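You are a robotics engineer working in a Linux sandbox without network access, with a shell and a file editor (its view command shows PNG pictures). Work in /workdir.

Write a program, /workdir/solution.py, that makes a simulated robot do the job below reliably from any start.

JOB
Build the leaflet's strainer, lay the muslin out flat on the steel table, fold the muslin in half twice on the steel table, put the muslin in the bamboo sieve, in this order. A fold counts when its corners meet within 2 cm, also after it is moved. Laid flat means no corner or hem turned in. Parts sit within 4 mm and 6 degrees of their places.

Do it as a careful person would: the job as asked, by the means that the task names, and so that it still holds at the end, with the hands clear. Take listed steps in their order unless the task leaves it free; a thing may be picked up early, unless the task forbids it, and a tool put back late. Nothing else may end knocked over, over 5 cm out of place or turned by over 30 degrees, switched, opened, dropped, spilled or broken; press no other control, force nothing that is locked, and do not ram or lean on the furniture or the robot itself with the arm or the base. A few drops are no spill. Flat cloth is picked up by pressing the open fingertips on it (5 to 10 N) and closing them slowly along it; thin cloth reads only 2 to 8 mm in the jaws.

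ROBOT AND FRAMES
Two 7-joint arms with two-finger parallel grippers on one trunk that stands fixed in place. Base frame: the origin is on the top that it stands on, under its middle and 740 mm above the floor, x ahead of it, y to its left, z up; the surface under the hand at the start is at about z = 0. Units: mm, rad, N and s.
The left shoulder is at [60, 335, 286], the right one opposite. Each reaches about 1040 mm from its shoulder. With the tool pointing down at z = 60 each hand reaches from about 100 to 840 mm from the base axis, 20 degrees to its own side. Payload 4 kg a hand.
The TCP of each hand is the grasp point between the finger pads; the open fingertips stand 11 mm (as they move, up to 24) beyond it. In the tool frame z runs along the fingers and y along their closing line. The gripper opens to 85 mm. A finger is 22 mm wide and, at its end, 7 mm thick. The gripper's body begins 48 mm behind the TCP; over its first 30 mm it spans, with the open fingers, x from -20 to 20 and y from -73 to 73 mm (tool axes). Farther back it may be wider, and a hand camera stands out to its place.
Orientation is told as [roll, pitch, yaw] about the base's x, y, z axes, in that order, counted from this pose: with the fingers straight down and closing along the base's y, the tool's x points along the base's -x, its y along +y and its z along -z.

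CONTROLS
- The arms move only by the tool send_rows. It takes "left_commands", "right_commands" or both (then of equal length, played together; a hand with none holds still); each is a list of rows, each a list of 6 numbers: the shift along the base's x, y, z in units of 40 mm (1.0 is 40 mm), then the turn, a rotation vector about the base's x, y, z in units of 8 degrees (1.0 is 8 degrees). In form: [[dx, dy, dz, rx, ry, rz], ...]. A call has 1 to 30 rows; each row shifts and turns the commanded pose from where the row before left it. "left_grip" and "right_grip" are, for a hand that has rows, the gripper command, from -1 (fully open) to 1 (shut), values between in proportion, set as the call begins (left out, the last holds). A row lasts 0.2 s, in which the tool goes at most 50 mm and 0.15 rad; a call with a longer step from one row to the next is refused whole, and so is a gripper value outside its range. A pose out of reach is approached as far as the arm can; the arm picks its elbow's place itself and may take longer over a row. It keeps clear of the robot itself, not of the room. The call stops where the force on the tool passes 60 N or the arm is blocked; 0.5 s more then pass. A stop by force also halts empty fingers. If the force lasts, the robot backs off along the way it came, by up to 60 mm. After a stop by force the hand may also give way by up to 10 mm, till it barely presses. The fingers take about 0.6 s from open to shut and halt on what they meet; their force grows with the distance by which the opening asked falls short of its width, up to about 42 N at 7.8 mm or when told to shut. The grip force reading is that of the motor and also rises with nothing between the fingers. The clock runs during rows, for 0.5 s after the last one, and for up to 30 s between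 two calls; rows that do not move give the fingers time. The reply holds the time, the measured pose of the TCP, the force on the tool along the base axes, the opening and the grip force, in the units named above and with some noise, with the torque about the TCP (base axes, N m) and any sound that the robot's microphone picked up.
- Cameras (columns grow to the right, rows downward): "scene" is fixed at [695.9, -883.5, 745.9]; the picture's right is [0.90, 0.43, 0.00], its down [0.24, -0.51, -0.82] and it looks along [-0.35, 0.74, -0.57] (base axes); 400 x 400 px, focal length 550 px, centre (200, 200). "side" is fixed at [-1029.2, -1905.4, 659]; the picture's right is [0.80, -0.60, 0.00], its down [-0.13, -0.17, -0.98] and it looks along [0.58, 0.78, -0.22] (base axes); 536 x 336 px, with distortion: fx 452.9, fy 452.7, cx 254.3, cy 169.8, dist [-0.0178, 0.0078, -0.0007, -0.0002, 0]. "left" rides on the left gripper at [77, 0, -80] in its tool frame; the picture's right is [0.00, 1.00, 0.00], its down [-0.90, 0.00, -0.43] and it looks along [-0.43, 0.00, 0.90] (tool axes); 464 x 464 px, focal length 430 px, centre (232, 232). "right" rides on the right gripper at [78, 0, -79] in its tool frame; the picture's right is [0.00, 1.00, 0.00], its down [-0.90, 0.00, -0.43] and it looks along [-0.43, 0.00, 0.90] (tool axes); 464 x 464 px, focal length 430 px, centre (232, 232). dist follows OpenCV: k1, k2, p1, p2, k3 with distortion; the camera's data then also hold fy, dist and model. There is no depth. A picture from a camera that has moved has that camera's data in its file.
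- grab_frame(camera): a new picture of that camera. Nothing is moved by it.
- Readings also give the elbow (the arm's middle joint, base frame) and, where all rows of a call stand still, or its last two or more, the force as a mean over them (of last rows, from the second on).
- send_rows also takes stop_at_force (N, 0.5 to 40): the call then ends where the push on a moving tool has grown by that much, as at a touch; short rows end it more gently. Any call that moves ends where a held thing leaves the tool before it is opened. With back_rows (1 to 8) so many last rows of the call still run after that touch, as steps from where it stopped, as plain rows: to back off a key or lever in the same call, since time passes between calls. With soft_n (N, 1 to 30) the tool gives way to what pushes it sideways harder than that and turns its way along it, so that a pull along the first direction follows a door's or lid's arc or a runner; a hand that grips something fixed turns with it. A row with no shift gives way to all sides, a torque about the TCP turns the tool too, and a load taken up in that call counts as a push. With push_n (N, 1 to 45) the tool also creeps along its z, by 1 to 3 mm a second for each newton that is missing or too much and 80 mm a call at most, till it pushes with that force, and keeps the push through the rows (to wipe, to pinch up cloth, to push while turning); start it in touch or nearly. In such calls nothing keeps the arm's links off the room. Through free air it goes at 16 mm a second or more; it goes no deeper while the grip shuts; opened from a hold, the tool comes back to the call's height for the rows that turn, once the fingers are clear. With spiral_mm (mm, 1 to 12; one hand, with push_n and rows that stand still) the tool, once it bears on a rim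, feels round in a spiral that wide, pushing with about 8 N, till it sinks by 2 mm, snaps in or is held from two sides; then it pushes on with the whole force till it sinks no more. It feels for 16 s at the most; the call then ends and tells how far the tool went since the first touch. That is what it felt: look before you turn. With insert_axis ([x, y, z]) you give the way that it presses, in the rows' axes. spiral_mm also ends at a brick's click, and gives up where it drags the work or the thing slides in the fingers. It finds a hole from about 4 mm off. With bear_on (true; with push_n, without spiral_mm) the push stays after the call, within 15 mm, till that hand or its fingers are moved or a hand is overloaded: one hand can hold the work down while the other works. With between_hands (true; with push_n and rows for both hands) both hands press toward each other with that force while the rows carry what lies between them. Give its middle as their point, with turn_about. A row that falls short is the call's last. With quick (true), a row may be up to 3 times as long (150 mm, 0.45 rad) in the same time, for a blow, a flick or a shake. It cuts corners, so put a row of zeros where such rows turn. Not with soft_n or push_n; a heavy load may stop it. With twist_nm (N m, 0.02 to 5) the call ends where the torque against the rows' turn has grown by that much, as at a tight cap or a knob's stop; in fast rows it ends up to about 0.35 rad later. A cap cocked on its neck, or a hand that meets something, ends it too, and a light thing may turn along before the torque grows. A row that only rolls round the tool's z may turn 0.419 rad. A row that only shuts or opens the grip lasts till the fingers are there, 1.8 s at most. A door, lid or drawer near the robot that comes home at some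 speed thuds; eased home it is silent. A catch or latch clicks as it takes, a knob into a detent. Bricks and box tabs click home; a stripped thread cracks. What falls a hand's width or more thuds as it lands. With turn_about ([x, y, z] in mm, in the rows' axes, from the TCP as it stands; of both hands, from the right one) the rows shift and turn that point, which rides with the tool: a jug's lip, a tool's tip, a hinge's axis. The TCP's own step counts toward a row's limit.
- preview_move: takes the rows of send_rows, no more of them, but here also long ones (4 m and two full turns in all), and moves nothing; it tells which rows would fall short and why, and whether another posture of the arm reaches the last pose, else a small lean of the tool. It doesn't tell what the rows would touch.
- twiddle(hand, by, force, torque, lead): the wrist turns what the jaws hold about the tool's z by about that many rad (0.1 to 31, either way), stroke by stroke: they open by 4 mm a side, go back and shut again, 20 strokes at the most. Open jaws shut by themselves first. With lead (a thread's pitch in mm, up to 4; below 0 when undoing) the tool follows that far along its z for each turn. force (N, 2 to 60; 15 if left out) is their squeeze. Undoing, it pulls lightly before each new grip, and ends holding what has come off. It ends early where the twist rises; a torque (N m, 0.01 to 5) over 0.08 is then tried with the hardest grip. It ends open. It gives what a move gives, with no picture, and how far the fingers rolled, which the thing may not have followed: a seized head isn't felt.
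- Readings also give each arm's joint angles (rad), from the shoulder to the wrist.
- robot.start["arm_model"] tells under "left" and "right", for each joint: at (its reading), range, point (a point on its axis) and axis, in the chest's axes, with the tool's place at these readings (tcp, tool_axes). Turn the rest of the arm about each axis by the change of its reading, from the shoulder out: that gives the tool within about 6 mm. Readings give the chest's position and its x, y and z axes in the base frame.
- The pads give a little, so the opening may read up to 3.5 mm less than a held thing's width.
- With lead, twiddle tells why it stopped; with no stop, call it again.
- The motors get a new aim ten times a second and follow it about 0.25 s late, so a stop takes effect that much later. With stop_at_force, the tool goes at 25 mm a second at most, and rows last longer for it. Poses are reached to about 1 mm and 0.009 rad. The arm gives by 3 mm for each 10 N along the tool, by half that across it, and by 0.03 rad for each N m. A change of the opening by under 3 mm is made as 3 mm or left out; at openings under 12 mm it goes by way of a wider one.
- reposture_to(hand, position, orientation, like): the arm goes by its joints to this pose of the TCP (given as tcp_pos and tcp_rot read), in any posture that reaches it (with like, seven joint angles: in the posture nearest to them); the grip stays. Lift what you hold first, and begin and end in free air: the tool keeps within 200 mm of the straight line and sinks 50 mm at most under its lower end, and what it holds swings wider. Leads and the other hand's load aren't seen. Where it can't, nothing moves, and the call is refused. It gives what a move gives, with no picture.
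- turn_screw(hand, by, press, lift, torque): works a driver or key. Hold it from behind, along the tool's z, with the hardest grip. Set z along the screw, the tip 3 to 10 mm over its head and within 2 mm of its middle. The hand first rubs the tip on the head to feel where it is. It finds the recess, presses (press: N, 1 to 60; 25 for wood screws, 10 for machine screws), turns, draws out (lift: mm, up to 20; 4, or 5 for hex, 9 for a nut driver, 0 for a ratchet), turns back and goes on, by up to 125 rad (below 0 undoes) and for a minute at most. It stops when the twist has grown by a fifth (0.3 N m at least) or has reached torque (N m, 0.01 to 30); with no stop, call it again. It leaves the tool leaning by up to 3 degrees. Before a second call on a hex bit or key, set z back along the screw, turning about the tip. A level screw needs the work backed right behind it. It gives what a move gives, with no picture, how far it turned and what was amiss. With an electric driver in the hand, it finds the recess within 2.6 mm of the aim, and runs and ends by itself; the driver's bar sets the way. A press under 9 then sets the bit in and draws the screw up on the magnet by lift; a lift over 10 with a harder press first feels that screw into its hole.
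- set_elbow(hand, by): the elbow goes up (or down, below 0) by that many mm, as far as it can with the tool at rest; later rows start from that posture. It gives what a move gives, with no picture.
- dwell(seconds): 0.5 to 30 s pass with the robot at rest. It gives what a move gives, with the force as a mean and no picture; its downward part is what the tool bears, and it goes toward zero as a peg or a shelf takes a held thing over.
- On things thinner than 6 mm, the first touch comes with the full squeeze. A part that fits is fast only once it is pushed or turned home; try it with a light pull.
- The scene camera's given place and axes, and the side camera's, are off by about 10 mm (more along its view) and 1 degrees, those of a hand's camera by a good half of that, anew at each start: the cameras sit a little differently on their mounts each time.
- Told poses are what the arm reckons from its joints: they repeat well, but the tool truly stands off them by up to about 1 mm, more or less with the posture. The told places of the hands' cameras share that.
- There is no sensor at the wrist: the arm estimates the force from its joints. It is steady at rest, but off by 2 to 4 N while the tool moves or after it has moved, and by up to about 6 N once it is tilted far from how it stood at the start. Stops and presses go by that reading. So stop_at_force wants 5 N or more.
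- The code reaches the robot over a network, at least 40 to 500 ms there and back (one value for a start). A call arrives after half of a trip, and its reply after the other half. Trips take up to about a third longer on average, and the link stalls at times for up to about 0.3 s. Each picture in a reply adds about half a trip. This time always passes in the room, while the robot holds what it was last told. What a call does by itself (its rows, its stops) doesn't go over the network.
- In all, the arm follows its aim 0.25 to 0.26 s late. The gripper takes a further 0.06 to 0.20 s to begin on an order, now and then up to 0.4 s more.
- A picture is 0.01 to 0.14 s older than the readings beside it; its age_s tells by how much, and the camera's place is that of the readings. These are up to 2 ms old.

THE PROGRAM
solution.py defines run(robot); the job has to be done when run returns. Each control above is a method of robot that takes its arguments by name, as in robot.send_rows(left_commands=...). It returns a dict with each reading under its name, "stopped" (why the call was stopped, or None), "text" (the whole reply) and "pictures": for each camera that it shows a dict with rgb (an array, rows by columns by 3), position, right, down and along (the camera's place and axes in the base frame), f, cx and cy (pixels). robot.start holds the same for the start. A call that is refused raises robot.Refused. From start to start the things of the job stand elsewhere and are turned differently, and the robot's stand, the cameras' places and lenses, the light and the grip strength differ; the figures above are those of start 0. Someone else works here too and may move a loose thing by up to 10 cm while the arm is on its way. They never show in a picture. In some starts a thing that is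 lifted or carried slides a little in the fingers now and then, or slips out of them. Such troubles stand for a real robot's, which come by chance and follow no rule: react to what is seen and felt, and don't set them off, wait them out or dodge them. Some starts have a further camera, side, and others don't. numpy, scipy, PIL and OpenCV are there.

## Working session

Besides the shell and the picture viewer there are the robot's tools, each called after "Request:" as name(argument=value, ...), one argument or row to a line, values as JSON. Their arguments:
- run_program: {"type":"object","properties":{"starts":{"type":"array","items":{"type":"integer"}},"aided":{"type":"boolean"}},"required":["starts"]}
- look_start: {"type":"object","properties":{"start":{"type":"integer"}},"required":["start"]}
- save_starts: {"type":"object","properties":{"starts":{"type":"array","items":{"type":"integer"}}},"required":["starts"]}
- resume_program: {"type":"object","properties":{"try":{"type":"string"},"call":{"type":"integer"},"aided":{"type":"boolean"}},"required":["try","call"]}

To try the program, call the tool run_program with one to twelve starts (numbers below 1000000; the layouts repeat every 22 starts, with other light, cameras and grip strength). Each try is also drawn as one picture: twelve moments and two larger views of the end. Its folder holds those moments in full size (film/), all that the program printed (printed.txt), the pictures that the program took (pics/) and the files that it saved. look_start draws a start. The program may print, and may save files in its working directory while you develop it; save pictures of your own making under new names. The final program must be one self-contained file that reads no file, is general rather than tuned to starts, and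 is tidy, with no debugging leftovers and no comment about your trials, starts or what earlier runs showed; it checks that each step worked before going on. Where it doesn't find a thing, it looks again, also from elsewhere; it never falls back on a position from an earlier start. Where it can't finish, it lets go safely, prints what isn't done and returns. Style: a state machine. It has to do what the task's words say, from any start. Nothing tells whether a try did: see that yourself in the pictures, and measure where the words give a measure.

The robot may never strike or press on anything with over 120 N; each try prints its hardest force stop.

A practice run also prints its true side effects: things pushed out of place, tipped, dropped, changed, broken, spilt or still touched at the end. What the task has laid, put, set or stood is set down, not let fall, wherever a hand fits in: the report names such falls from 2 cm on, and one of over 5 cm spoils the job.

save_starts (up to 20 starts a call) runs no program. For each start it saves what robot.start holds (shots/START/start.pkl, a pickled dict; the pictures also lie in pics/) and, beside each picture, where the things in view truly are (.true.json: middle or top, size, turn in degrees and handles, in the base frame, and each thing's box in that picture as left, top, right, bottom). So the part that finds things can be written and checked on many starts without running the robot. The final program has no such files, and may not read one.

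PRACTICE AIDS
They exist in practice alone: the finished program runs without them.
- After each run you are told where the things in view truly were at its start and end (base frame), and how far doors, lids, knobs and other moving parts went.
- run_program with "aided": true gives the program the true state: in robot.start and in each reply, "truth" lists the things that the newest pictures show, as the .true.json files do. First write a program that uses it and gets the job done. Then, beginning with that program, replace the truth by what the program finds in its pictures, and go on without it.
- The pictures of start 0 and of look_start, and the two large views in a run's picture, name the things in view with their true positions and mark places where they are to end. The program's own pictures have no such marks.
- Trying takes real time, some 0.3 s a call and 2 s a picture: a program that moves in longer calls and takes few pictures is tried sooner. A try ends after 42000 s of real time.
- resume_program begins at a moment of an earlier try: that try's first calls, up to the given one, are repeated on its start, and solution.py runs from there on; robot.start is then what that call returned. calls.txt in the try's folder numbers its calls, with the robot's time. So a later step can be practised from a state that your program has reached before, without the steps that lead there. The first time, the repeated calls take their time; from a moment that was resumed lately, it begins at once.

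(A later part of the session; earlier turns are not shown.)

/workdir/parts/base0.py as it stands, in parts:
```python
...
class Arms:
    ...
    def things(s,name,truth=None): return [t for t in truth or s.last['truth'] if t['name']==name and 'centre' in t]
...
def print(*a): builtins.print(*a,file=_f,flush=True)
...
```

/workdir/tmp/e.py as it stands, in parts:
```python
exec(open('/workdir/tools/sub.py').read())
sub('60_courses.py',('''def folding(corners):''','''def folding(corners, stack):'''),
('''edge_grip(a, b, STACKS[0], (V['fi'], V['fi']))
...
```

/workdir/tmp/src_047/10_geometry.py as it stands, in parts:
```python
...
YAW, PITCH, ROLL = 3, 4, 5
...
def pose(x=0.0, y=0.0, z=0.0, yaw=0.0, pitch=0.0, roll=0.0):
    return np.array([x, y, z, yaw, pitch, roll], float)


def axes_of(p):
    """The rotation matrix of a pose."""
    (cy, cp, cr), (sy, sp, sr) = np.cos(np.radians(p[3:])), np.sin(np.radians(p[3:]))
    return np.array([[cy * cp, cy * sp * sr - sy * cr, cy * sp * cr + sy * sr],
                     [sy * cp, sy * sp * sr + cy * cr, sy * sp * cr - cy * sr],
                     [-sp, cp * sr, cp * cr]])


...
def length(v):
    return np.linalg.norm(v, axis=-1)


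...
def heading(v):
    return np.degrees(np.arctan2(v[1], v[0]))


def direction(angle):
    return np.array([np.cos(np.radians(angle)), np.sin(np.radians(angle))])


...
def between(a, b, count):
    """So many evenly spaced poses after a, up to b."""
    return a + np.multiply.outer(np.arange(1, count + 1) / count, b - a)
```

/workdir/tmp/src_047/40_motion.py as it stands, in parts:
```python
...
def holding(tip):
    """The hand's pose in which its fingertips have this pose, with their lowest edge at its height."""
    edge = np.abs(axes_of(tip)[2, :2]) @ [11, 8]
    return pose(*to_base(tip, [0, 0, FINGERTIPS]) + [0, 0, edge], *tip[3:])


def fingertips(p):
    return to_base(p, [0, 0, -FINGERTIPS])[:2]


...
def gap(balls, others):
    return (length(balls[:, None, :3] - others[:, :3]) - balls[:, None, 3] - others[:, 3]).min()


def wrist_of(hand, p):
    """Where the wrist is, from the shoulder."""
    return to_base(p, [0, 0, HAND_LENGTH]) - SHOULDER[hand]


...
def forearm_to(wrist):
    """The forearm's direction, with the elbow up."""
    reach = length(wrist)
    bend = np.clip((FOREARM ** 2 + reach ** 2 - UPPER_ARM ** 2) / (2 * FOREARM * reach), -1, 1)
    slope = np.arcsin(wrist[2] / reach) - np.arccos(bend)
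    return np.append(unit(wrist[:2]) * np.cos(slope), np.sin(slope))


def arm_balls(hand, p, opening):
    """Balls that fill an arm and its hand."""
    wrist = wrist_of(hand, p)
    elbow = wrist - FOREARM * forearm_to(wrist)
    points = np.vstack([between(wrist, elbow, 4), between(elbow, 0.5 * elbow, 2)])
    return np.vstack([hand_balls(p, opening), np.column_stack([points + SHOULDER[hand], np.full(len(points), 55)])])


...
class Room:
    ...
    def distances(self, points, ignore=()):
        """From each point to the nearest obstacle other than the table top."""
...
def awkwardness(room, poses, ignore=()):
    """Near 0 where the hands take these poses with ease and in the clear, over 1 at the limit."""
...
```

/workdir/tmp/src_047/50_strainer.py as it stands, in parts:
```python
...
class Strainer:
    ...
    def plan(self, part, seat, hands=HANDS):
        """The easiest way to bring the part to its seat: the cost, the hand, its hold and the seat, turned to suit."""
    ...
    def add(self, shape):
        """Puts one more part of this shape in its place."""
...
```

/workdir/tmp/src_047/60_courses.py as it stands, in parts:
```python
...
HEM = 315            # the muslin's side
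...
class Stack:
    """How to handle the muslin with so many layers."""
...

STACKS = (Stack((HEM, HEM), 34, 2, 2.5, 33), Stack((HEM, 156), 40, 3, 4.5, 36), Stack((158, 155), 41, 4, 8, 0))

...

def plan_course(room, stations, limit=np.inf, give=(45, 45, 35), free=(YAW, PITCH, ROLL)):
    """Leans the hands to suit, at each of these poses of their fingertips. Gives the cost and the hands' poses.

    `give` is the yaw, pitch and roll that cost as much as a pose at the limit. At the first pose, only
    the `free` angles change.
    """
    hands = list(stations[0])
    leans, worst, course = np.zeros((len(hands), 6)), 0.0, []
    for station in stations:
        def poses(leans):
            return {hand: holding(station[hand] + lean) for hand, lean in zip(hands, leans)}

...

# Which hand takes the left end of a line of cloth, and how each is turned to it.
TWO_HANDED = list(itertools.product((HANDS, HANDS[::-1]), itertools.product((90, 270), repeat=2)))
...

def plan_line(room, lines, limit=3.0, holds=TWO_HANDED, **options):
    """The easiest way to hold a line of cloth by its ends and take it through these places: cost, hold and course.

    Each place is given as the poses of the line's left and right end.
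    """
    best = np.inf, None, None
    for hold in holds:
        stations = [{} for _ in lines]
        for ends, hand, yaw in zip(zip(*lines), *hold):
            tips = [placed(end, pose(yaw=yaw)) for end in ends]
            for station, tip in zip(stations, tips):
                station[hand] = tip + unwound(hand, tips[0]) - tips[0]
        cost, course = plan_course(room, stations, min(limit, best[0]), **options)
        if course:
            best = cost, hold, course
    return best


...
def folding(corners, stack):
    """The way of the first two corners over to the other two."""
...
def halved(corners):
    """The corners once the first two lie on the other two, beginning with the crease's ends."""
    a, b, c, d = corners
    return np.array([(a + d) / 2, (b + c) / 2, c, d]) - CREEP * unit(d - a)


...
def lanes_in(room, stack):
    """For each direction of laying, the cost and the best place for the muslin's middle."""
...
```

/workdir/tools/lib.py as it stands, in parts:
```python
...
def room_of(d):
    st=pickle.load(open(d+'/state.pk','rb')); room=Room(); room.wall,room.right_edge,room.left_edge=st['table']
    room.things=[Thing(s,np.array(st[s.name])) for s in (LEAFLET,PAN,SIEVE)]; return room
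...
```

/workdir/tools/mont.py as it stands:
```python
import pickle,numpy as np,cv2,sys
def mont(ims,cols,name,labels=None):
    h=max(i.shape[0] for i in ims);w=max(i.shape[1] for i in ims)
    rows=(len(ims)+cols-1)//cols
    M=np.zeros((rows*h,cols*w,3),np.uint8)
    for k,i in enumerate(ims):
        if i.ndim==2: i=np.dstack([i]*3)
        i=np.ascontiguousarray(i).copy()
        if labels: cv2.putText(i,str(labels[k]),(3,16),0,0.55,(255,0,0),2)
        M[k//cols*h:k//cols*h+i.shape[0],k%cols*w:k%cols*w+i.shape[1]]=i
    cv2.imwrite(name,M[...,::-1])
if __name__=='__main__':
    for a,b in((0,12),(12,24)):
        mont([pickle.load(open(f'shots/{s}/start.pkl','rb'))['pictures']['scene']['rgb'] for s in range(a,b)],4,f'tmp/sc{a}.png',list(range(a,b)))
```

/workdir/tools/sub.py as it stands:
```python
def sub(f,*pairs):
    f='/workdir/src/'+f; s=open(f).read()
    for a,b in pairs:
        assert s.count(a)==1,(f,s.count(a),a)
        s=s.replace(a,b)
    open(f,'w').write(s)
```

```bash
cd /workdir; cat > tmp/e1.py <<'EOF'
exec(open('/workdir/tools/sub.py').read())
s=open('/workdir/src/60_courses.py').read()
a=s.index('def plan_course'); b=s.index('# Which hand takes the left end')
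new='''def best_leans(cost, leans, angles):
    """Changes these angles of the hands step by step for as long as that lowers the cost. Gives the cost and the leans."""
    changes = [way * change.reshape(-1, 6) for j, change in enumerate(np.eye(leans.size)) for way in (6, -6) if j % 6 in angles]
    least, improving = cost(leans), True
    while improving and least > 0.02:
        improving = False
        for change in changes:
            while (value := cost(leans + change)) < least - 0.003:
                least, leans, improving = value, leans + change, True
    return least, leans


def leaning(station, leans):
    return {hand: holding(tip + lean) for (hand, tip), lean in zip(station.items(), leans)}


def plan_course(room, stations, limit=np.inf, give=(45, 45, 35), free=(YAW, PITCH, ROLL)):
    """Leans the hands to suit, at each of these poses of their fingertips. Gives the cost and the hands' poses.

    `give` is the yaw, pitch and roll that cost as much as a pose at the limit. At the first pose, only
    the `free` angles change.
    """
    hands = list(stations[0])
    leans, worst, course = np.zeros((len(hands), 6)), 0.0, []
    for station in stations:
        def cost(leans, before=leans):
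            return awkwardness(room, leaning(station, leans)) + ((np.vstack([leans, leans - before])[:, 3:] / give) ** 2).sum() / 3

        least, leans = best_leans(cost, leans, (YAW, PITCH, ROLL) if course else free)
        course.append(leaning(station, leans))
        on_the_way = zip(*(between(course[-2:][0][hand], course[-1][hand], 4) for hand in hands))
        worst = max(worst, least, *(awkwardness(room, dict(zip(hands, pair))) for pair in on_the_way))
        if worst > limit:
            return np.inf, None
    return worst, course


def plan_square(room, stations, limit=np.inf):
    """The same with one sideways lean for each hand all the way, so that the cloth is not twisted in the fingers."""
    def cost(leans):
        telling = stations[0], stations[len(stations) // 2], stations[-1]
        return max(awkwardness(room, leaning(station, leans)) for station in telling) + ((leans / 55) ** 2).sum()

    leans = np.zeros((len(stations[0]), 6))
    if cost(leans) > 60:
        return np.inf, None
    least, leans = best_leans(cost, leans, (PITCH,))
    return (least, [leaning(station, leans) for station in stations]) if least <= limit else (np.inf, None)


'''
open('/workdir/src/60_courses.py','w').write(s[:a]+new+s[b:])
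sub('60_courses.py',("def plan_line(room, lines, limit=3.0, holds=TWO_HANDED, **options):","def plan_line(room, lines, limit=3.0, holds=TWO_HANDED, plan=plan_course, **options):"),
("cost, course = plan_course(room, stations, min(limit, best[0]), **options)","cost, course = plan(room, stations, min(limit, best[0]), **options)"),
("STACKS = (Stack((HEM, HEM), 34, 2, 2.5, 33), Stack((HEM, 156), 40, 3, 4.5, 36), Stack((158, 155), 41, 4, 8, 0))","STACKS = (Stack((HEM, HEM), 27, 2, 2.5, 19), Stack((HEM, 152), 31, 3, 4.5, 19), Stack((155, 152), 41, 4, 8, 0))"))
EOF
python3 tmp/e1.py; cat tools/lib.py | head -40; cat > tmp/t1.py <<'EOF'
import time
exec(open('/workdir/tools/lib.py').read())
seen=set()
for f in sorted(glob.glob('/workdir/runs/04[2-7]*/state.pk')):
    d=f[:-9]; n=int(d.split('start')[1])%22
    if n in seen or n not in (1,20,12,7,4): continue
    seen.add(n); room=room_of(d); print('layout',n,room.wall,room.left_edge,[t.pose[:4].round() for t in room.things[:2]]); t=time.time()
    for cost,angle,middle in lanes_in(room,STACKS[0]):
        if cost>3: continue
        corners=middle+HEM/2**.5*direction(angle+np.array([-45,45,135,225])).T
        out=[]
        for c,st in ((corners,0),(np.roll(halved(corners),1,axis=0),1),(np.roll(halved(corners),3,axis=0),1)):
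            k,hold,course=plan_line(room,folding(c,STACKS[st]),5,plan=plan_square)
            out.append('%4.1f %s'%(k,[int(round(p[PITCH])) for p in course[0].values()]) if course else ' --')
        print('  ',angle,middle,round(cost,2),*['%-16s'%o for o in out])
    print(time.time()-t)
EOF
python3 tmp/t1.py
```

```text
import glob,pickle,sys,time
sys.path.insert(0,'/workdir/tools')
from mont import mont
for f in sorted(glob.glob('/workdir/src/[1-8]*.py')): exec(compile(open(f).read(),f,'exec'))
np.set_printoptions(precision=1,suppress=True,linewidth=200)
def load(f,mounts):
    r=pickle.load(open(f,'rb')); h,p=list(r['pictures'].items())[0]; a=r['arms']
    v=View(p,h,mounts[h],r.get('casts',{}).get(h)); rr=np.degrees(a[h+'_tcp_rot']); q=pose(*a[h+'_tcp_pos'],*rr[::-1])
    for b in finger_boxes(a[h+'_gripper_width']): v.hide(to_base(q,box_corners(b)))
    v.truth=r.get('truth'); v.arms=a
    return v
def draw(v,things,sc=1):
    im=cv2.resize(v.rgb.astype(np.uint8),None,fx=sc,fy=sc,interpolation=cv2.INTER_CUBIC)
    m=cv2.resize(v.clear,im.shape[1::-1])==0; im[m]=im[m]//2+np.array([0,60,0],np.uint8)
    for t in things:
        P,_=outline_points(t,v)
        for p in v.project(to_base(t.pose,P)): cv2.circle(im,tuple(int(x) for x in np.clip((p+.5)*sc,-1e4,1e4)),0 if sc<1.5 else 1,(0,255,0),-1)
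    return im
def loadp(f):
    r=pickle.load(open(f,'rb')); return load(f,r['mounts'])
def tr(v,name): return [t for t in v.truth if name in t['name'] and 'centre' in t]
def room_of(d):
    st=pickle.load(open(d+'/state.pk','rb')); room=Room(); room.wall,room.right_edge,room.left_edge=st['table']
    room.things=[Thing(s,np.array(st[s.name])) for s in (LEAFLET,PAN,SIEVE)]; return room
def loadc(f,room):
    v=loadp(f); a=v.arms; o=OTHER[v.hand]; q=pose(*a[o+'_tcp_pos'],*np.degrees(a[o+'_tcp_rot'])[::-1])
    for *c,r in hand_balls(q,a[o+'_gripper_width']): v.hide(c+box_corners([(-r,r)]*3)@v.told_axes.T)
    return v
def ortho(views,o,c=None,half=260,cell=1.6):
    c=np.round(o.middle if c is None else c); G=Grid(tuple(c-half),tuple(c+half),cell)
    ms=[(sample(v.balanced,v.project(at_height(G.points,2))),v.from_above(v.warmth,G,2)[1]) for v in views]
    im=ms[0][0]*0.5
    for a,s in ms[::-1]: im[s]=a[s]
    im=np.clip(im,0,255).astype(np.uint8); P=lambda p:tuple(np.round(G.pixel(p)).astype(int).tolist())
    if o is not None:
        for p in o.points[::2]: cv2.circle(im,P(p),0,(0,255,0),-1)
        for p in o.hidden: cv2.circle(im,P(p),1,(255,128,0),-1)
        for t in o.tips: cv2.line(im,P(t.place),P(t.place+t.outward*(170-t.angle)/3),(255,255,0),1)
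    for t in tr(views[0],'muslin') if views[0].truth else []:
        for i,q in enumerate(t.get('own_corners',[])): cv2.circle(im,P(q),4,[(255,0,0),(0,200,0),(0,0,255),(255,0,255)][i],1)
layout 7 725.0 451.0 [array([497., -92.,   0.,  -2.]), array([ 339., -320.,    0.,   -0.])]
   0 [300  20] 1.43  --               4.1 [12, -42]    --             
   15 [270  50] 2.83  --               --               --             
   30 [250 120] 2.87  --               --               --             
   45 [310 180] 1.46  --               --               --             
   60 [320 190] 0.41  --               --               --             
   75 [330 210] 0.94  --               --               --             
   90 [290  20] 1.29  --               --               --             
   105 [260  50] 2.12  --               --               --             
   120 [240 120] 2.23  1.8 [12, -24]    --               --             
   135 [300 180] 1.6  --               --               --             
   150 [320 190] 0.55  --               --               --             
   165 [330 210] 0.97  --               --               --             
   180 [290  10] 1.15  --               --               --             
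   195 [260  50] 2.25  2.2 [-12, 12]    --               --             
   210 [240 120] 2.2  3.3 [-18, 0]     --               --             
   225 [310 180] 1.46  --               --               --             
   240 [320 190] 0.4  --               --               --             
   255 [330 210] 0.94  --               --               --             
   270 [290  10] 1.02  --               --               --             
   285 [260  50] 2.07  --               --               --             
   300 [240  70] 2.42  --               --               --             
   315 [300 170] 1.8  --               --               --             
   330 [320 180] 0.54  --               --               --             
   345 [340 220] 1.12  --               --               --             
5.135892391204834
layout 12 731.0 451.0 [array([ 506., -173.,    0.,   -2.]), array([ 340., -320.,    0.,   -0.])]
   0 [390 260] 0.85  --               --               --             
   15 [440 230] 1.23  --               --               4.3 [0, -18]   
   30 [400 200] 1.47  --               --               --             
   45 [320 140] 0.19  --               --               --             
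   60 [340 170] 0.04  4.5 [12, -6]     --               --             
   75 [340 210] 0.47  --               --               --             
   90 [380 260] 0.89  --               --               --             
   105 [440 230] 1.29  --               --               --             
   120 [380 190] 1.56  --               --               --             
   135 [330 140] 0.29  --               --               --             
   150 [350 180] 0.18  --               --               --             
   165 [340 210] 0.51  --               --               --             
   180 [390 260] 0.85  --               --               --             
   195 [430 230] 1.25  --               --               --             
   210 [400 200] 1.47  --               --               --             
   225 [320 140] 0.17  --               --               --             
   240 [340 170] 0.04  --               --               --             
   255 [340 210] 0.47  --               --               --             
   270 [300  20] 0.82  2.7 [-18, 0]     --               --             
   285 [440 230] 1.23  --               --               --             
   300 [400 200] 1.47  --               --               --             
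   315 [320 140] 0.17  --               --               --             
   330 [340 170] 0.04  --               --               --             
   345 [350 210] 0.52  --               --               --             
4.705446481704712
layout 20 674.0 400.0 [array([ 443., -116.,    0.,    3.]), array([ 290., -370.,    0.,   -0.])]
   90 [240 -20] 2.55  --               --               --             
   135 [250 140] 2.37  --               --               --             
   150 [280 160] 2.72  --               2.6 [-18, -6]    --             
   180 [240 -30] 2.59  --               --               --             
   225 [250 140] 2.29  --               --               --             
   240 [280 160] 2.63  --               --               --             
   270 [240 -30] 2.48  --               --               --             
   315 [250 140] 2.92  --               --               --             
   330 [290 150] 2.85  --               --               --             
2.1756436824798584
layout 1 680.0 499.0 [array([452., -32.,   0.,  -3.]), array([ 291., -270.,   -0.,   -0.])]
   60 [290 210] 2.1  --               --               --             
   75 [300 250] 2.69  --               --               --             
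   150 [300 200] 2.17  --               --               --             
   165 [300 250] 2.83  --               --               --             
   240 [290 210] 2.1  --               --               --             
   255 [300 250] 2.69  --               --               --             
   270 [250  20] 2.99  --               --               --             
   330 [300 200] 2.6  --               --               --             
1.8302671909332275
layout 4 731.0 448.0 [array([ 494., -134.,    0.,    2.]), array([ 340., -320.,    0.,    0.])]
   0 [290  10] 1.55  --               --               --             
   45 [290 150] 0.78  --               --               --             
   60 [330 190] 0.27  --               --               --             
   75 [330 210] 1.13  --               --               --             
   90 [290  20] 1.39  --               --               --             
   105 [260  50] 2.33  --               --               --             
   120 [220 110] 2.54  --               --               --             
   135 [280 140] 0.72  --               --               --             
   150 [320 180] 0.41  4.7 [-12, -6]    --               --             
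   165 [320 210] 1.21  --               --               --             
   180 [280   0] 1.16  --               --               --             
   195 [260  10] 2.44  --               --               --             
   210 [230 130] 2.54  3.7 [-18, 0]     --               --             
   225 [280 140] 0.64  --               --               --             
   240 [320 180] 0.27  --               --               --             
   255 [330 210] 1.13  --               --               --             
   270 [290  10] 1.1  --               --               --             
   285 [260  10] 2.25  --               --               --             
   300 [240  70] 2.69  --               --               --             
   315 [280 140] 0.84  --               --               --             
   330 [330 190] 0.34  --               --               --             
   345 [330 200] 1.35  --               --               --             
4.8700971603393555
```

```bash
cd /workdir; cat > tmp/t1.py <<'EOF'
import time
exec(open('/workdir/tools/lib.py').read())
room=room_of('/workdir/runs/042_start56')
def terms(poses):
    out=[];B=[]
    for hand,p in poses.items():
        wrist=wrist_of(hand,p); reach,o=length(wrist),length(wrist[:2])
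        kink=np.degrees(np.arccos(np.clip(-forearm_to(wrist)@axes_of(p)[:,2],-1,1))); tw=abs(p[3]-heading(wrist)-180)
        v=[(300-reach)/45,(reach-680)/42,(270-o)/110,(kink-95)/20,(tw-140)/30,(abs(heading(wrist))-80)/30]
        b=arm_balls(hand,p,36); B.append(b); r=b[:,3]
        free=np.minimum(room.distances(b[:,:3]),np.where(r>10,b[:,2],np.inf))-r; f=free/np.clip(1.3*r-5,12,32)
        out.append(f"{hand[0]}:{'near far out kink twist bear'.split()[np.argmax(v)]}{max(0,max(v))**4:.1f} b{f.argmin()}:{7*max(0,1-f.min())**2:.1f}")
    return ' '.join(out)+f" gap{gap(*B):.0f} x{(poses['right']-poses['left'])[1]:.0f}"
for cost,angle,middle in lanes_in(room,STACKS[0]):
    if angle not in (60,150,240,330,270,90,180,0): continue
    corners=middle+HEM/2**.5*direction(angle+np.array([-45,45,135,225])).T
    print(angle,middle)
    for c,st in ((corners,0),(np.roll(halved(corners),1,axis=0),1),(np.roll(halved(corners),3,axis=0),1)):
        k,hold,course=plan_line(room,folding(c,STACKS[st]),500,plan=plan_square)
        if course: print('  %5.1f'%k,[int(round(p[PITCH])) for p in course[0].values()],hold[1],terms(course[0]),'|',terms(course[-1]))
        else: print('   --')
EOF
python3 tmp/t1.py
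```

```text
0 [390 260]
   --
   --
   --
60 [340 170]
    4.5 [12, -6] (270, 270) r:far4.4 b9:0.0 l:near0.0 b20:0.0 gap53 x-130 | r:near0.0 b20:0.0 l:bear0.0 b16:3.4 gap67 x-130
   --
   43.8 [-18, 0] (270, 270) r:far0.0 b19:0.0 l:near18.3 b9:0.0 gap-55 x101 | r:far0.4 b6:3.3 l:kink0.0 b11:0.0 gap-75 x100
90 [380 260]
   24.0 [18, 6] (270, 270) l:out0.0 b20:0.0 r:far22.7 b16:0.0 gap16 x0 | l:bear0.0 b12:0.0 r:bear0.0 b20:0.0 gap66 x0
   --
   35.5 [6, 6] (270, 270) l:near23.0 b20:0.0 r:bear0.0 b20:0.0 gap-28 x-110 | l:kink0.0 b6:5.6 r:far11.2 b15:6.1 gap-28 x-110
150 [350 180]
    7.0 [0, -6] (270, 270) l:near6.9 b9:0.0 r:bear0.0 b18:0.0 gap88 x-229 | l:kink0.0 b6:4.6 r:kink0.0 b11:0.0 gap90 x-229
   13.4 [-24, 0] (270, 90) l:kink0.0 b6:0.8 r:far12.2 b13:0.0 gap29 x60 | l:kink0.0 b11:0.0 r:near0.0 b9:0.0 gap7 x59
   --
180 [390 260]
   29.7 [-6, 12] (270, 270) l:near24.8 b20:0.0 r:bear0.0 b20:0.0 gap141 x-274 | l:kink0.0 b6:10.1 r:far4.4 b15:15.2 gap136 x-273
   --
   --
240 [340 170]
   --
    9.9 [-6, 24] (270, 270) l:near7.6 b20:0.0 r:bear0.0 b18:0.8 gap15 x-105 | l:kink0.0 b6:4.2 r:bear0.0 b12:3.3 gap8 x-104
   --
270 [300  20]
    2.7 [-18, 0] (90, 270) r:near0.0 b11:0.0 l:twist0.0 b8:2.6 gap35 x0 | r:kink0.0 b9:0.0 l:twist2.2 b20:0.0 gap37 x0
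   11.3 [6, -18] (270, 90) l:near2.1 b20:0.0 r:twist0.4 b12:1.0 gap3 x-114 | l:twist0.0 b6:0.0 r:twist0.0 b6:7.3 gap-0 x-114
   --
330 [340 170]
   --
   --
    6.5 [-42, 18] (270, 90) l:kink0.0 b0:0.0 r:far5.6 b13:0.0 gap28 x59 | l:kink0.0 b0:0.0 r:near0.0 b7:0.1 gap10 x58
```

```bash
cd /workdir; for d in runs/04[0-6]*; do v=$(grep -m1 VAR $d/log.txt | grep -o "'fi': [0-9]*, 'ti': [0-9]*" ); python3 tools/fs.py ${d#runs/} | grep 'FOLD 1' | grep '|u' | sed -e "s/^/${d#runs/} $(grep -m1 VAR $d/log.txt | grep -o "'fi': [0-9]*") /" -e 's/FOLD 1 \[[^]]*\]//' | cut -c1-260; done | head -30
```

```text
042_start46  228  hl-2,r1 |b l1(-9,14,17) l2(-6,12,25) hl-0,r-0 |u l0(35,19,1) l1(10,23,19) l2(35,16,8) l3(32,13,9) sX sX =>5,8,11,26,29,31 |s l0(35,19,1) l1(10,23,19) l2(35,16,8) l3(32,13,9)
042_start49  237  hl-1,r-0 |b l0(-7,15,19) l3(-3,24,10) hl3,r-4 |u l0(38,8,10) l1(28,35,1) l2(39,18,1) l3(18,16,11) s sX =>6,17,17,21,23,39 |s l0(47,1,3) l1(35,37,1) l2(47,17,1) l3(42,21,2)
042_start50  311  hl0,r2 |b l1(0,13,22) l2(-9,3,15) hl-3,r-2 |u l0(11,28,1) l1(30,18,11) l2(39,-4,17) l3(47,29,1) sX sX =>23,24,24,35,38,45 |s l0(11,28,1) l1(30,18,11) l2(39,-4,17) l3(47,29,1)
042_start50  507  hr1,l3 |b r0(-9,22,7) r1(4,22,2) hr-0,l-3 |u r1(18,11,16) r2(35,22,16) r3(31,23,15) sX sX =>4,17,20,131,148,151 |s r1(18,11,16) r2(35,22,16) r3(31,23,15)
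042_start51  193  hr2,l-0 |b l0(-9,7,14) l3(-3,23,1) hr0,l-0 |u l0(26,7,21) l1(14,-1,12) l2(33,20,2) sX sX =>17,24,30,126,141,154 |s l0(26,7,21) l1(14,-1,12) l2(33,20,2)
042_start52  298  hl1,r1 |b l0(-9,25,1) l1(9,21,12) hl2,r-1 |u l0(14,17,13) l1(32,16,9) l2(49,5,9) l3(37,19,5) sX sX =>7,18,19,20,25,37 |s l0(14,17,13) l1(32,16,9) l2(49,5,9) l3(37,19,5)
042_start53  319  hl0,r3 |b l1(-5,20,2) l2(-5,21,8) hl2,r-2 |u l0(29,12,5) l1(2,-3,12) l2(19,10,18) l3(14,25,1) sX sX =>17,21,22,23,32,32 |s l0(29,12,5) l1(2,-3,12) l2(19,10,18) l3(14,25,1)
042_start54  512  hl-1,r0 |b l1(-9,24,11) l2(-7,16,16) hl-2,r1 |u l0(33,23,1) l1(23,14,13) l2(38,9,11) l3(24,34,5) sX sX =>15,16,17,19,22,29 |s l0(33,23,1) l1(23,14,13) l2(38,9,11) l3(24,34,5)
042_start55  245  hl-1,r-3 |b l0(-10,24,5) l1(-1,13,16) hl4,r4 |u l0(26,19,23) l1(33,26,12) l2(27,28,1) l3(34,25,1) SETBACK the right hand fell sh
042_start56  186  hl1,r-0 |b r2(-6,21,1) r3(1,3,10) hl3,r3 |u r0(34,0,13) r1(31,5,1) r2(12,14,22) r3(38,3,16) s s =>5,11,15,23,24,27 |s r0(40,3,10) r1(34,4,1) r2(28,16,24) r3(44,4,12)
042_start57  265  hl0,r-1 |b l0(-1,9,19) l3(-6,19,9) hl-0,r3 |u l0(43,-3,4) l1(53,13,1) l2(49,14,2) l3(29,17,19) sX s =>4,20,20,25,28,29 |s l0(41,-2,4) l1(50,15,1) l2(47,17,2) l3(27,19,18)
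042_start58  421  hl0,r0 |b r0(-10,26,1) r3(-11,28,12) hl-5,r0 |u r0(6,20,30) r1(31,2,1) r2(30,16,1) r3(21,35,26) sX sX =>14,21,33,38,43,43 |s r0(6,20,30) r1(31,2,1) r2(30,16,1) r3(21,35,26)
046_start60 'fi': 24 344  h |b l2(-9,23,4) l3(-16,22,1) h h |u l0(45,29,3) l1(45,16,2) l2(22,21,13) l3(10,20,18) s s =>9,12,14,15,23,23 |s 0(34,90,3) 1(36,81,2) 2(22,82,5) 3(18,82,16) SETBACK the muslin is not in v
046_start65 'fi': 24 394  h |b l2(-10,23,1) l3(-0,-4,15) h h |u l0(38,-7,6) l1(3,2,2) l2(10,19,16) l3(27,-6,10) s s =>12,23,24,29,33,35 |s 0(50,55,5) 1(16,62,2) 2(41,81,14) 3(40,59,7)
046_start67 'fi': 24 311  h |b r2(-8,7,14) r3(-4,23,1) h h |u r0(26,39,3) r1(16,30,19) r2(38,12,2) r3(15,23,20) s s =>12,19,23,30,33,35 |s 0(63,-85,2) 1(52,-82,17) 2(69,-56,4) 3(42,-78,11)
```

```bash
cd /workdir; python3 tools/rig.py 047 | grep -E '^T  (18  [012]|26  0)' | cut -c1-100
```

```text
T  18  0  8  0 75:216l1 b  2  21   1 w 1.6 j  0  15  14 u 20  19   9 s            80 
T  18  0  8  0 75:216r2 b  0  27   3 w 1.6 j-17  13  -8 u  6  22  19 s            80 
T  18  0  8  0 76:276l3 b  4  19  16 w 1.5 j  0  13  18 u 20  13   1 s             
T  18  0  8  0 76:276r2 b  1  26  13 w 1.5 j  8  20  11 u 20  24   1 s             
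T  18  0  8  0 76:351l2 b  0  23   3 w 2.1 j -1  20   4 u 27  17  12 s 34  10  12 65 
T  18  0  8  0 76:351r1 b  0  22  14 w 1.5 j  0  15  13 u 13  24   5 s  7  39   1 65 
T  18  0  8  0 79:322l0 b 28  20   9 w 2.0 j 11  21  -4 u 29  12   1 s            50 
T  18  0  8  0 79:322r3 b 15  20   4 w 2.0 j  2  20   0 u 19  17   2 s            50 
T  18  0 18  0 80:251l0 b -5  17   9 w 1.6 j  0  15   8 u 20  19  10 s  6  63   6 50 
T  18  0 18  0 80:251r1 b  2  27   1 w 1.6 j -1  22  -2 u 51   9  14 s            50 
T  18  0 18  0 81:183l1 b -2  22  11 w 1.6 j  0  17  15 u 18  18   1 s 24  15   1 65 
T  18  0 18  0 81:183r2 b-11  23  14 w 1.6 j -9  22  -2 u 25  24   7 s 35  35   1 65 
T  18  0 18  1 79:351l3 b  8  34   1 w 1.6 j-10  26   3 u  8   5  17 s             
T  18  0 18  1 79:351r2 b -1  28   1 w 1.6 j  0  24  -8 u 17  24  10 s             
T  18  0 18  1 81:286l3 b 16  11   1 w 1.6 j  3  11 -15 u-12   6   5 s-12   6   5 65 
T  18  0 18  1 81:286r2 b -4  21   1 w 4.0 j  0  21   9 u 18  19  10 s 17  23   5 65 
T  18  1  8  0 82:230l1 b -2  15   1 w 2.1 j -1  16   4 u 30  26  12 s 30  26  12 65 
T  18  1  8  0 82:230r2 b -1  24   1 w 1.6 j-20  10 -12 u 46  25  12 s 46  25  12 65 
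T  18  1  8  0 82:260l0 b -2  24   1 w 1.3 j -1  19   0 u 15  22  11 s            50 stopped in row 
T  18  1  8  0 82:260r3 b -1  20  11 w 4.7 j  0  16  19 u 33  12   1 s            50 stopped in row 
T  18  1 18  1 80:223l3 b  3  32   1 w 1.6 j  2  21  18 u 10  28   1 s 10  28   1 50 
T  18  1 18  1 80:223r2 b -2  24   1 w 1.6 j -3  26   8 u 18  25   7 s 13  30   7 50 
T  18  2  8  0 72:188l2 b  0  19  19 w 1.6 j  2  21   7 u 43  22   1 s 40  33   1 65 
T  18  2  8  0 72:188r3 b  1  25  14 w 1.6 j -2  23  13 u 64  20   1 s 68  13   1 65 
T  18  2  8  0 73:246l0 b -6  24  10 w 1.1 j  4  16   1 u 11  22   1 s             
T  18  2  8  0 73:246r3 b -1  18  16 w 1.5 j -3  24  10 u 17  24   7 s             
T  18  2  8  0 78:238l1 b -2  14   1 w 1.6 j  0   9  -1 u  9   8  10 s             
T  18  2  8  0 78:238r0 b -1  24   3 w 1.6 j -3  24   9 u 13  27   7 s             
T  18  2 18  1 73:187l1 b -5  22  11 w 1.5 j -5  19   6 u 61   7   9 s            50 
T  18  2 18  1 73:187r0 b  5  -1   1 w 1.5 j-10  17 -10 u 26  46  17 s            50 
T  26  0  8  0 75:157l1 b -5  25   1 w 2.1 j  0  17   9 u 20  21  15 s            65 
T  26  0  8  0 75:157r2 b -3  25   1 w 1.6 j -7  21  -3 u 12  22  14 s            65 
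T  26  0  8  0 77:133l1 b -1  25   1 w 2.1 j  0  12  -1 u  9  16  11 s            50 
T  26  0  8  0 77:133r2 b  0  27   1 w 2.1 j -1  20  -1 u 16  23  11 s            50 
T  26  0  8  1 71:133l2 b -5  24   1 w 1.5 j -5  19  -4 u  9  20  14 s             
T  26  0  8  1 71:133r1 b -5  26   1 w 2.0 j -7  23  -1 u 10  28  12 s             
T  26  0  8  1 75:246l0 b -1  20  11 w 1.6 j  0  16   9 u 16  21   1 s 52 -30   2 65 
T  26  0  8  1 75:246r3 b -4  13  15 w 2.1 j  0   5  13 u 20   7   1 s 37  63   1 65 
T  26  0  8  1 79:251l1 b -4  18  16 w 2.0 j -1   9  20 u 23  15   1 s            65 
T  26  0  8  1 79:251r2 b -7  17  10 w 1.6 j  0  12  13 u 22  18   1 s            65 
T  26  0  8  1 82:314l0 b -2  28   1 w 2.1 j -7  23   0 u 10  27  12 s            65 stopped in row 
T  26  0  8  1 82:314r3 b -9  15   7 w 2.1 j  0   3  21 u 36  10   1 s            65 stopped in row 
T  26  0 18  0 71:355l1 b -4  20  12 w 1.5 j-11  14   8 u 24   6  13 s             
T  26  0 18  0 71:355r2 b -8  22   6 w 2.0 j -1  14  10 u 31  21  11 s             
T  26  0 18  0 76:295l3 b  0  24   1 w 2.1 j  0  19   6 u 35  18   7 s 39  18   5 95 
T  26  0 18  0 76:295r0 b -4  27   8 w 1.5 j -5  31   2 u  4  32   9 s  3  33   9 95 
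T  26  0 18  0 77:231l2 b -4  19  10 w 1.6 j -4  15   5 u 20  15  13 s             
T  26  0 18  0 77:231r3 b -8  19  13 w 2.1 j  0   8  26 u 37  19   1 s             
T  26  0 18  0 82:284l1 b -4  29   1 w 2.3 j -1  19  11 u  6  22  16 s 15  41  10 65 
T  26  0 18  0 82:284r2 b -5  22   3 w 2.1 j -3  21   2 u 14  23  10 s 26  12  12 65 
T  26  0 18  1 72:215l1 b -6  21   1 w 1.6 j -1  22  -1 u  3  20  15 s            65 
T  26  0 18  1 72:215r0 b -7  24   4 w 1.9 j -6  24   2 u 15  24  12 s            65 
T  26  0 18  1 81:342l3 b  4  15  18 w 1.6 j  0   8  23 u 23  17   1 s            50 
T  26  0 18  1 81:342r2 b -9  31   4 w 1.9 j  3  24  18 u 31  22   1 s            50 
T  26  0 18  1 82:135l1 b -7  26   1 w 2.1 j -1  15   4 u  5  18  11 s 51 -52  13 65 
T  26  0 18  1 82:135r2 b -7  25   1 w 2.1 j -7  21   0 u 17  25  12 s            65 
```

```bash
cd /workdir; cp tmp/src_047/60_courses.py src/; sed -n '/^def stowing/,/^def trailing/p' tmp/src_042/60_courses.py; sed -n '/def stow/,$p' tmp/src_042/65_muslin.py; grep -n "route(" src/50_strainer.py; sed -n '/def inspect_pan/,/def free_seats/p' src/50_strainer.py
```

```text
def stowing(corners, sieve, turn):
    """The way of the folded muslin's first two corners up and into the sieve, with the rest trailing behind them."""
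    a, b, c, d = corners
    start, span, grip = edge_grip(a, b, STACKS[2], (20, 20))
    floor = pose(*sieve[:2], sieve[2] + 4, start[YAW] + wrap(sieve[YAW] + turn - start[YAW]))
    end = 25 - length(a + b - c - d) / 4
    lift = [placed(start, pose(ahead, 0, z)) for ahead, z in ((4, 45), (50, 130), (90, 190))]
    lay = [placed(floor, pose(end + behind, 0, z)) for behind, z in ((148, 225), (148, 150), (70, 95), (20, 42), (0, 8))]
    carry = between(lift[-1], lay[0], 4)[:-1]
    carry[:, 2] = lay[0][2]
    return [grip] + [line(p, span - 3) for p in lift + list(carry) + lay]


def trailing(start, middle, angle, tilt):
    def stow(self, sieve):
        """Takes the folded muslin by its last crease and lays it in the sieve."""
        self.room.things = [Thing(SIEVE_WALLS, sieve.pose) if thing is sieve else thing for thing in self.room.things]
        corners = max((np.roll(self.outline.box, k, axis=0) for k in range(4)),
                      key=lambda corners: direction(edge_pose(*corners[:2])[YAW]) @ self.fold_way)
        cost, course = min((self.plan_edge(stowing(corners, sieve.pose, turn)) for turn in range(0, 360, 90)), key=lambda plan: plan[0])
        note('STOW', cost)
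        if course is None:
            raise OutOfReach("the folded muslin is out of reach")
        self.take_edge(course, direction(edge_pose(*corners[:2])[YAW]))
        self.carry(course, 2, -4, 25)
        self.follow(course[-4:], 15, despite_slips=True)
        self.put_down(26)
250:        arms.move(arms.route({hand: goal}, load=balls_of(part, grasp), ignore=[part]), step=35, rest=2)
    def inspect_pan(self):
        """Measures the pan and whatever lies on it."""
        self.arms.park("left")
        top = at_height(self.pan.pose, 75)
        views = [self.arms.look_at("right", top - [0, 45, 0], 370, [270], [tilt]) for tilt in (0, 52)]
        for view in views:
            view.mount = view.mount.copy()
        for shape in (SIEVE, BATTEN):
            found = find(shape, views, SEATS[shape][0][2], ANYHOW)
            self.parts[shape] = [part for part in found if part.pose[2] > 40 and length(part.pose[:2] - top[:2]) < 110]
            if self.parts[SIEVE]:
                break
        pan, uppermost = Thing(PAN, self.pan.pose.copy()), self.parts[SIEVE] or self.parts[BATTEN]
        fit([pan], [view.without(uppermost) for view in views], (9, 5, 3), AIM_PLAY)
        for part in uppermost:
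            fit([part], views, (6, 4, 3))
        note('panfit', pan.pose, pan.seen, pan.match)
        if pan.match < 0.55 or length(pan.pose - self.pan.pose) > 12:
            self.pan = (candidates(PAN, self.sweep(LOOKOUTS), count=1) or [self.pan])[0]
            raise Setback("the pan is not where it was")
        self.pan = pan
        self.update_room()

    def find_loose_parts(self):
        """Looks over the table for the parts that are not on the pan."""
        views, loose = [], {}
        for lookouts in (LOOKOUTS, MORE_LOOKOUTS):
            for view in self.sweep(lookouts):
                for solid in (self.leaflet.solids(8)[0], self.pan.solids(18)[0]):
                    view.hide(solid)
                views.append(view)
            loose = {shape: find(shape, views)[:len(seats) - len(self.parts[shape])] for shape, seats in SEATS.items()}
            if all(len(self.parts[shape] + loose[shape]) == len(seats) for shape, seats in SEATS.items()):
                break
        for shape in SEATS:
            self.parts[shape] += loose[shape]
        self.update_room()

    def update_room(self):
        self.room.things = [self.leaflet, self.pan] + self.parts[BATTEN] + self.parts[SIEVE]

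    def sits(self, part, seat):
        off = part.pose - placed(self.pan.pose, seat)
        return length(off[:2]) < 3 and abs(off[2]) < 3.5 and abs(wrap(off[3], part.shape.period)) < 3

    def free_seats(self, shape):
```

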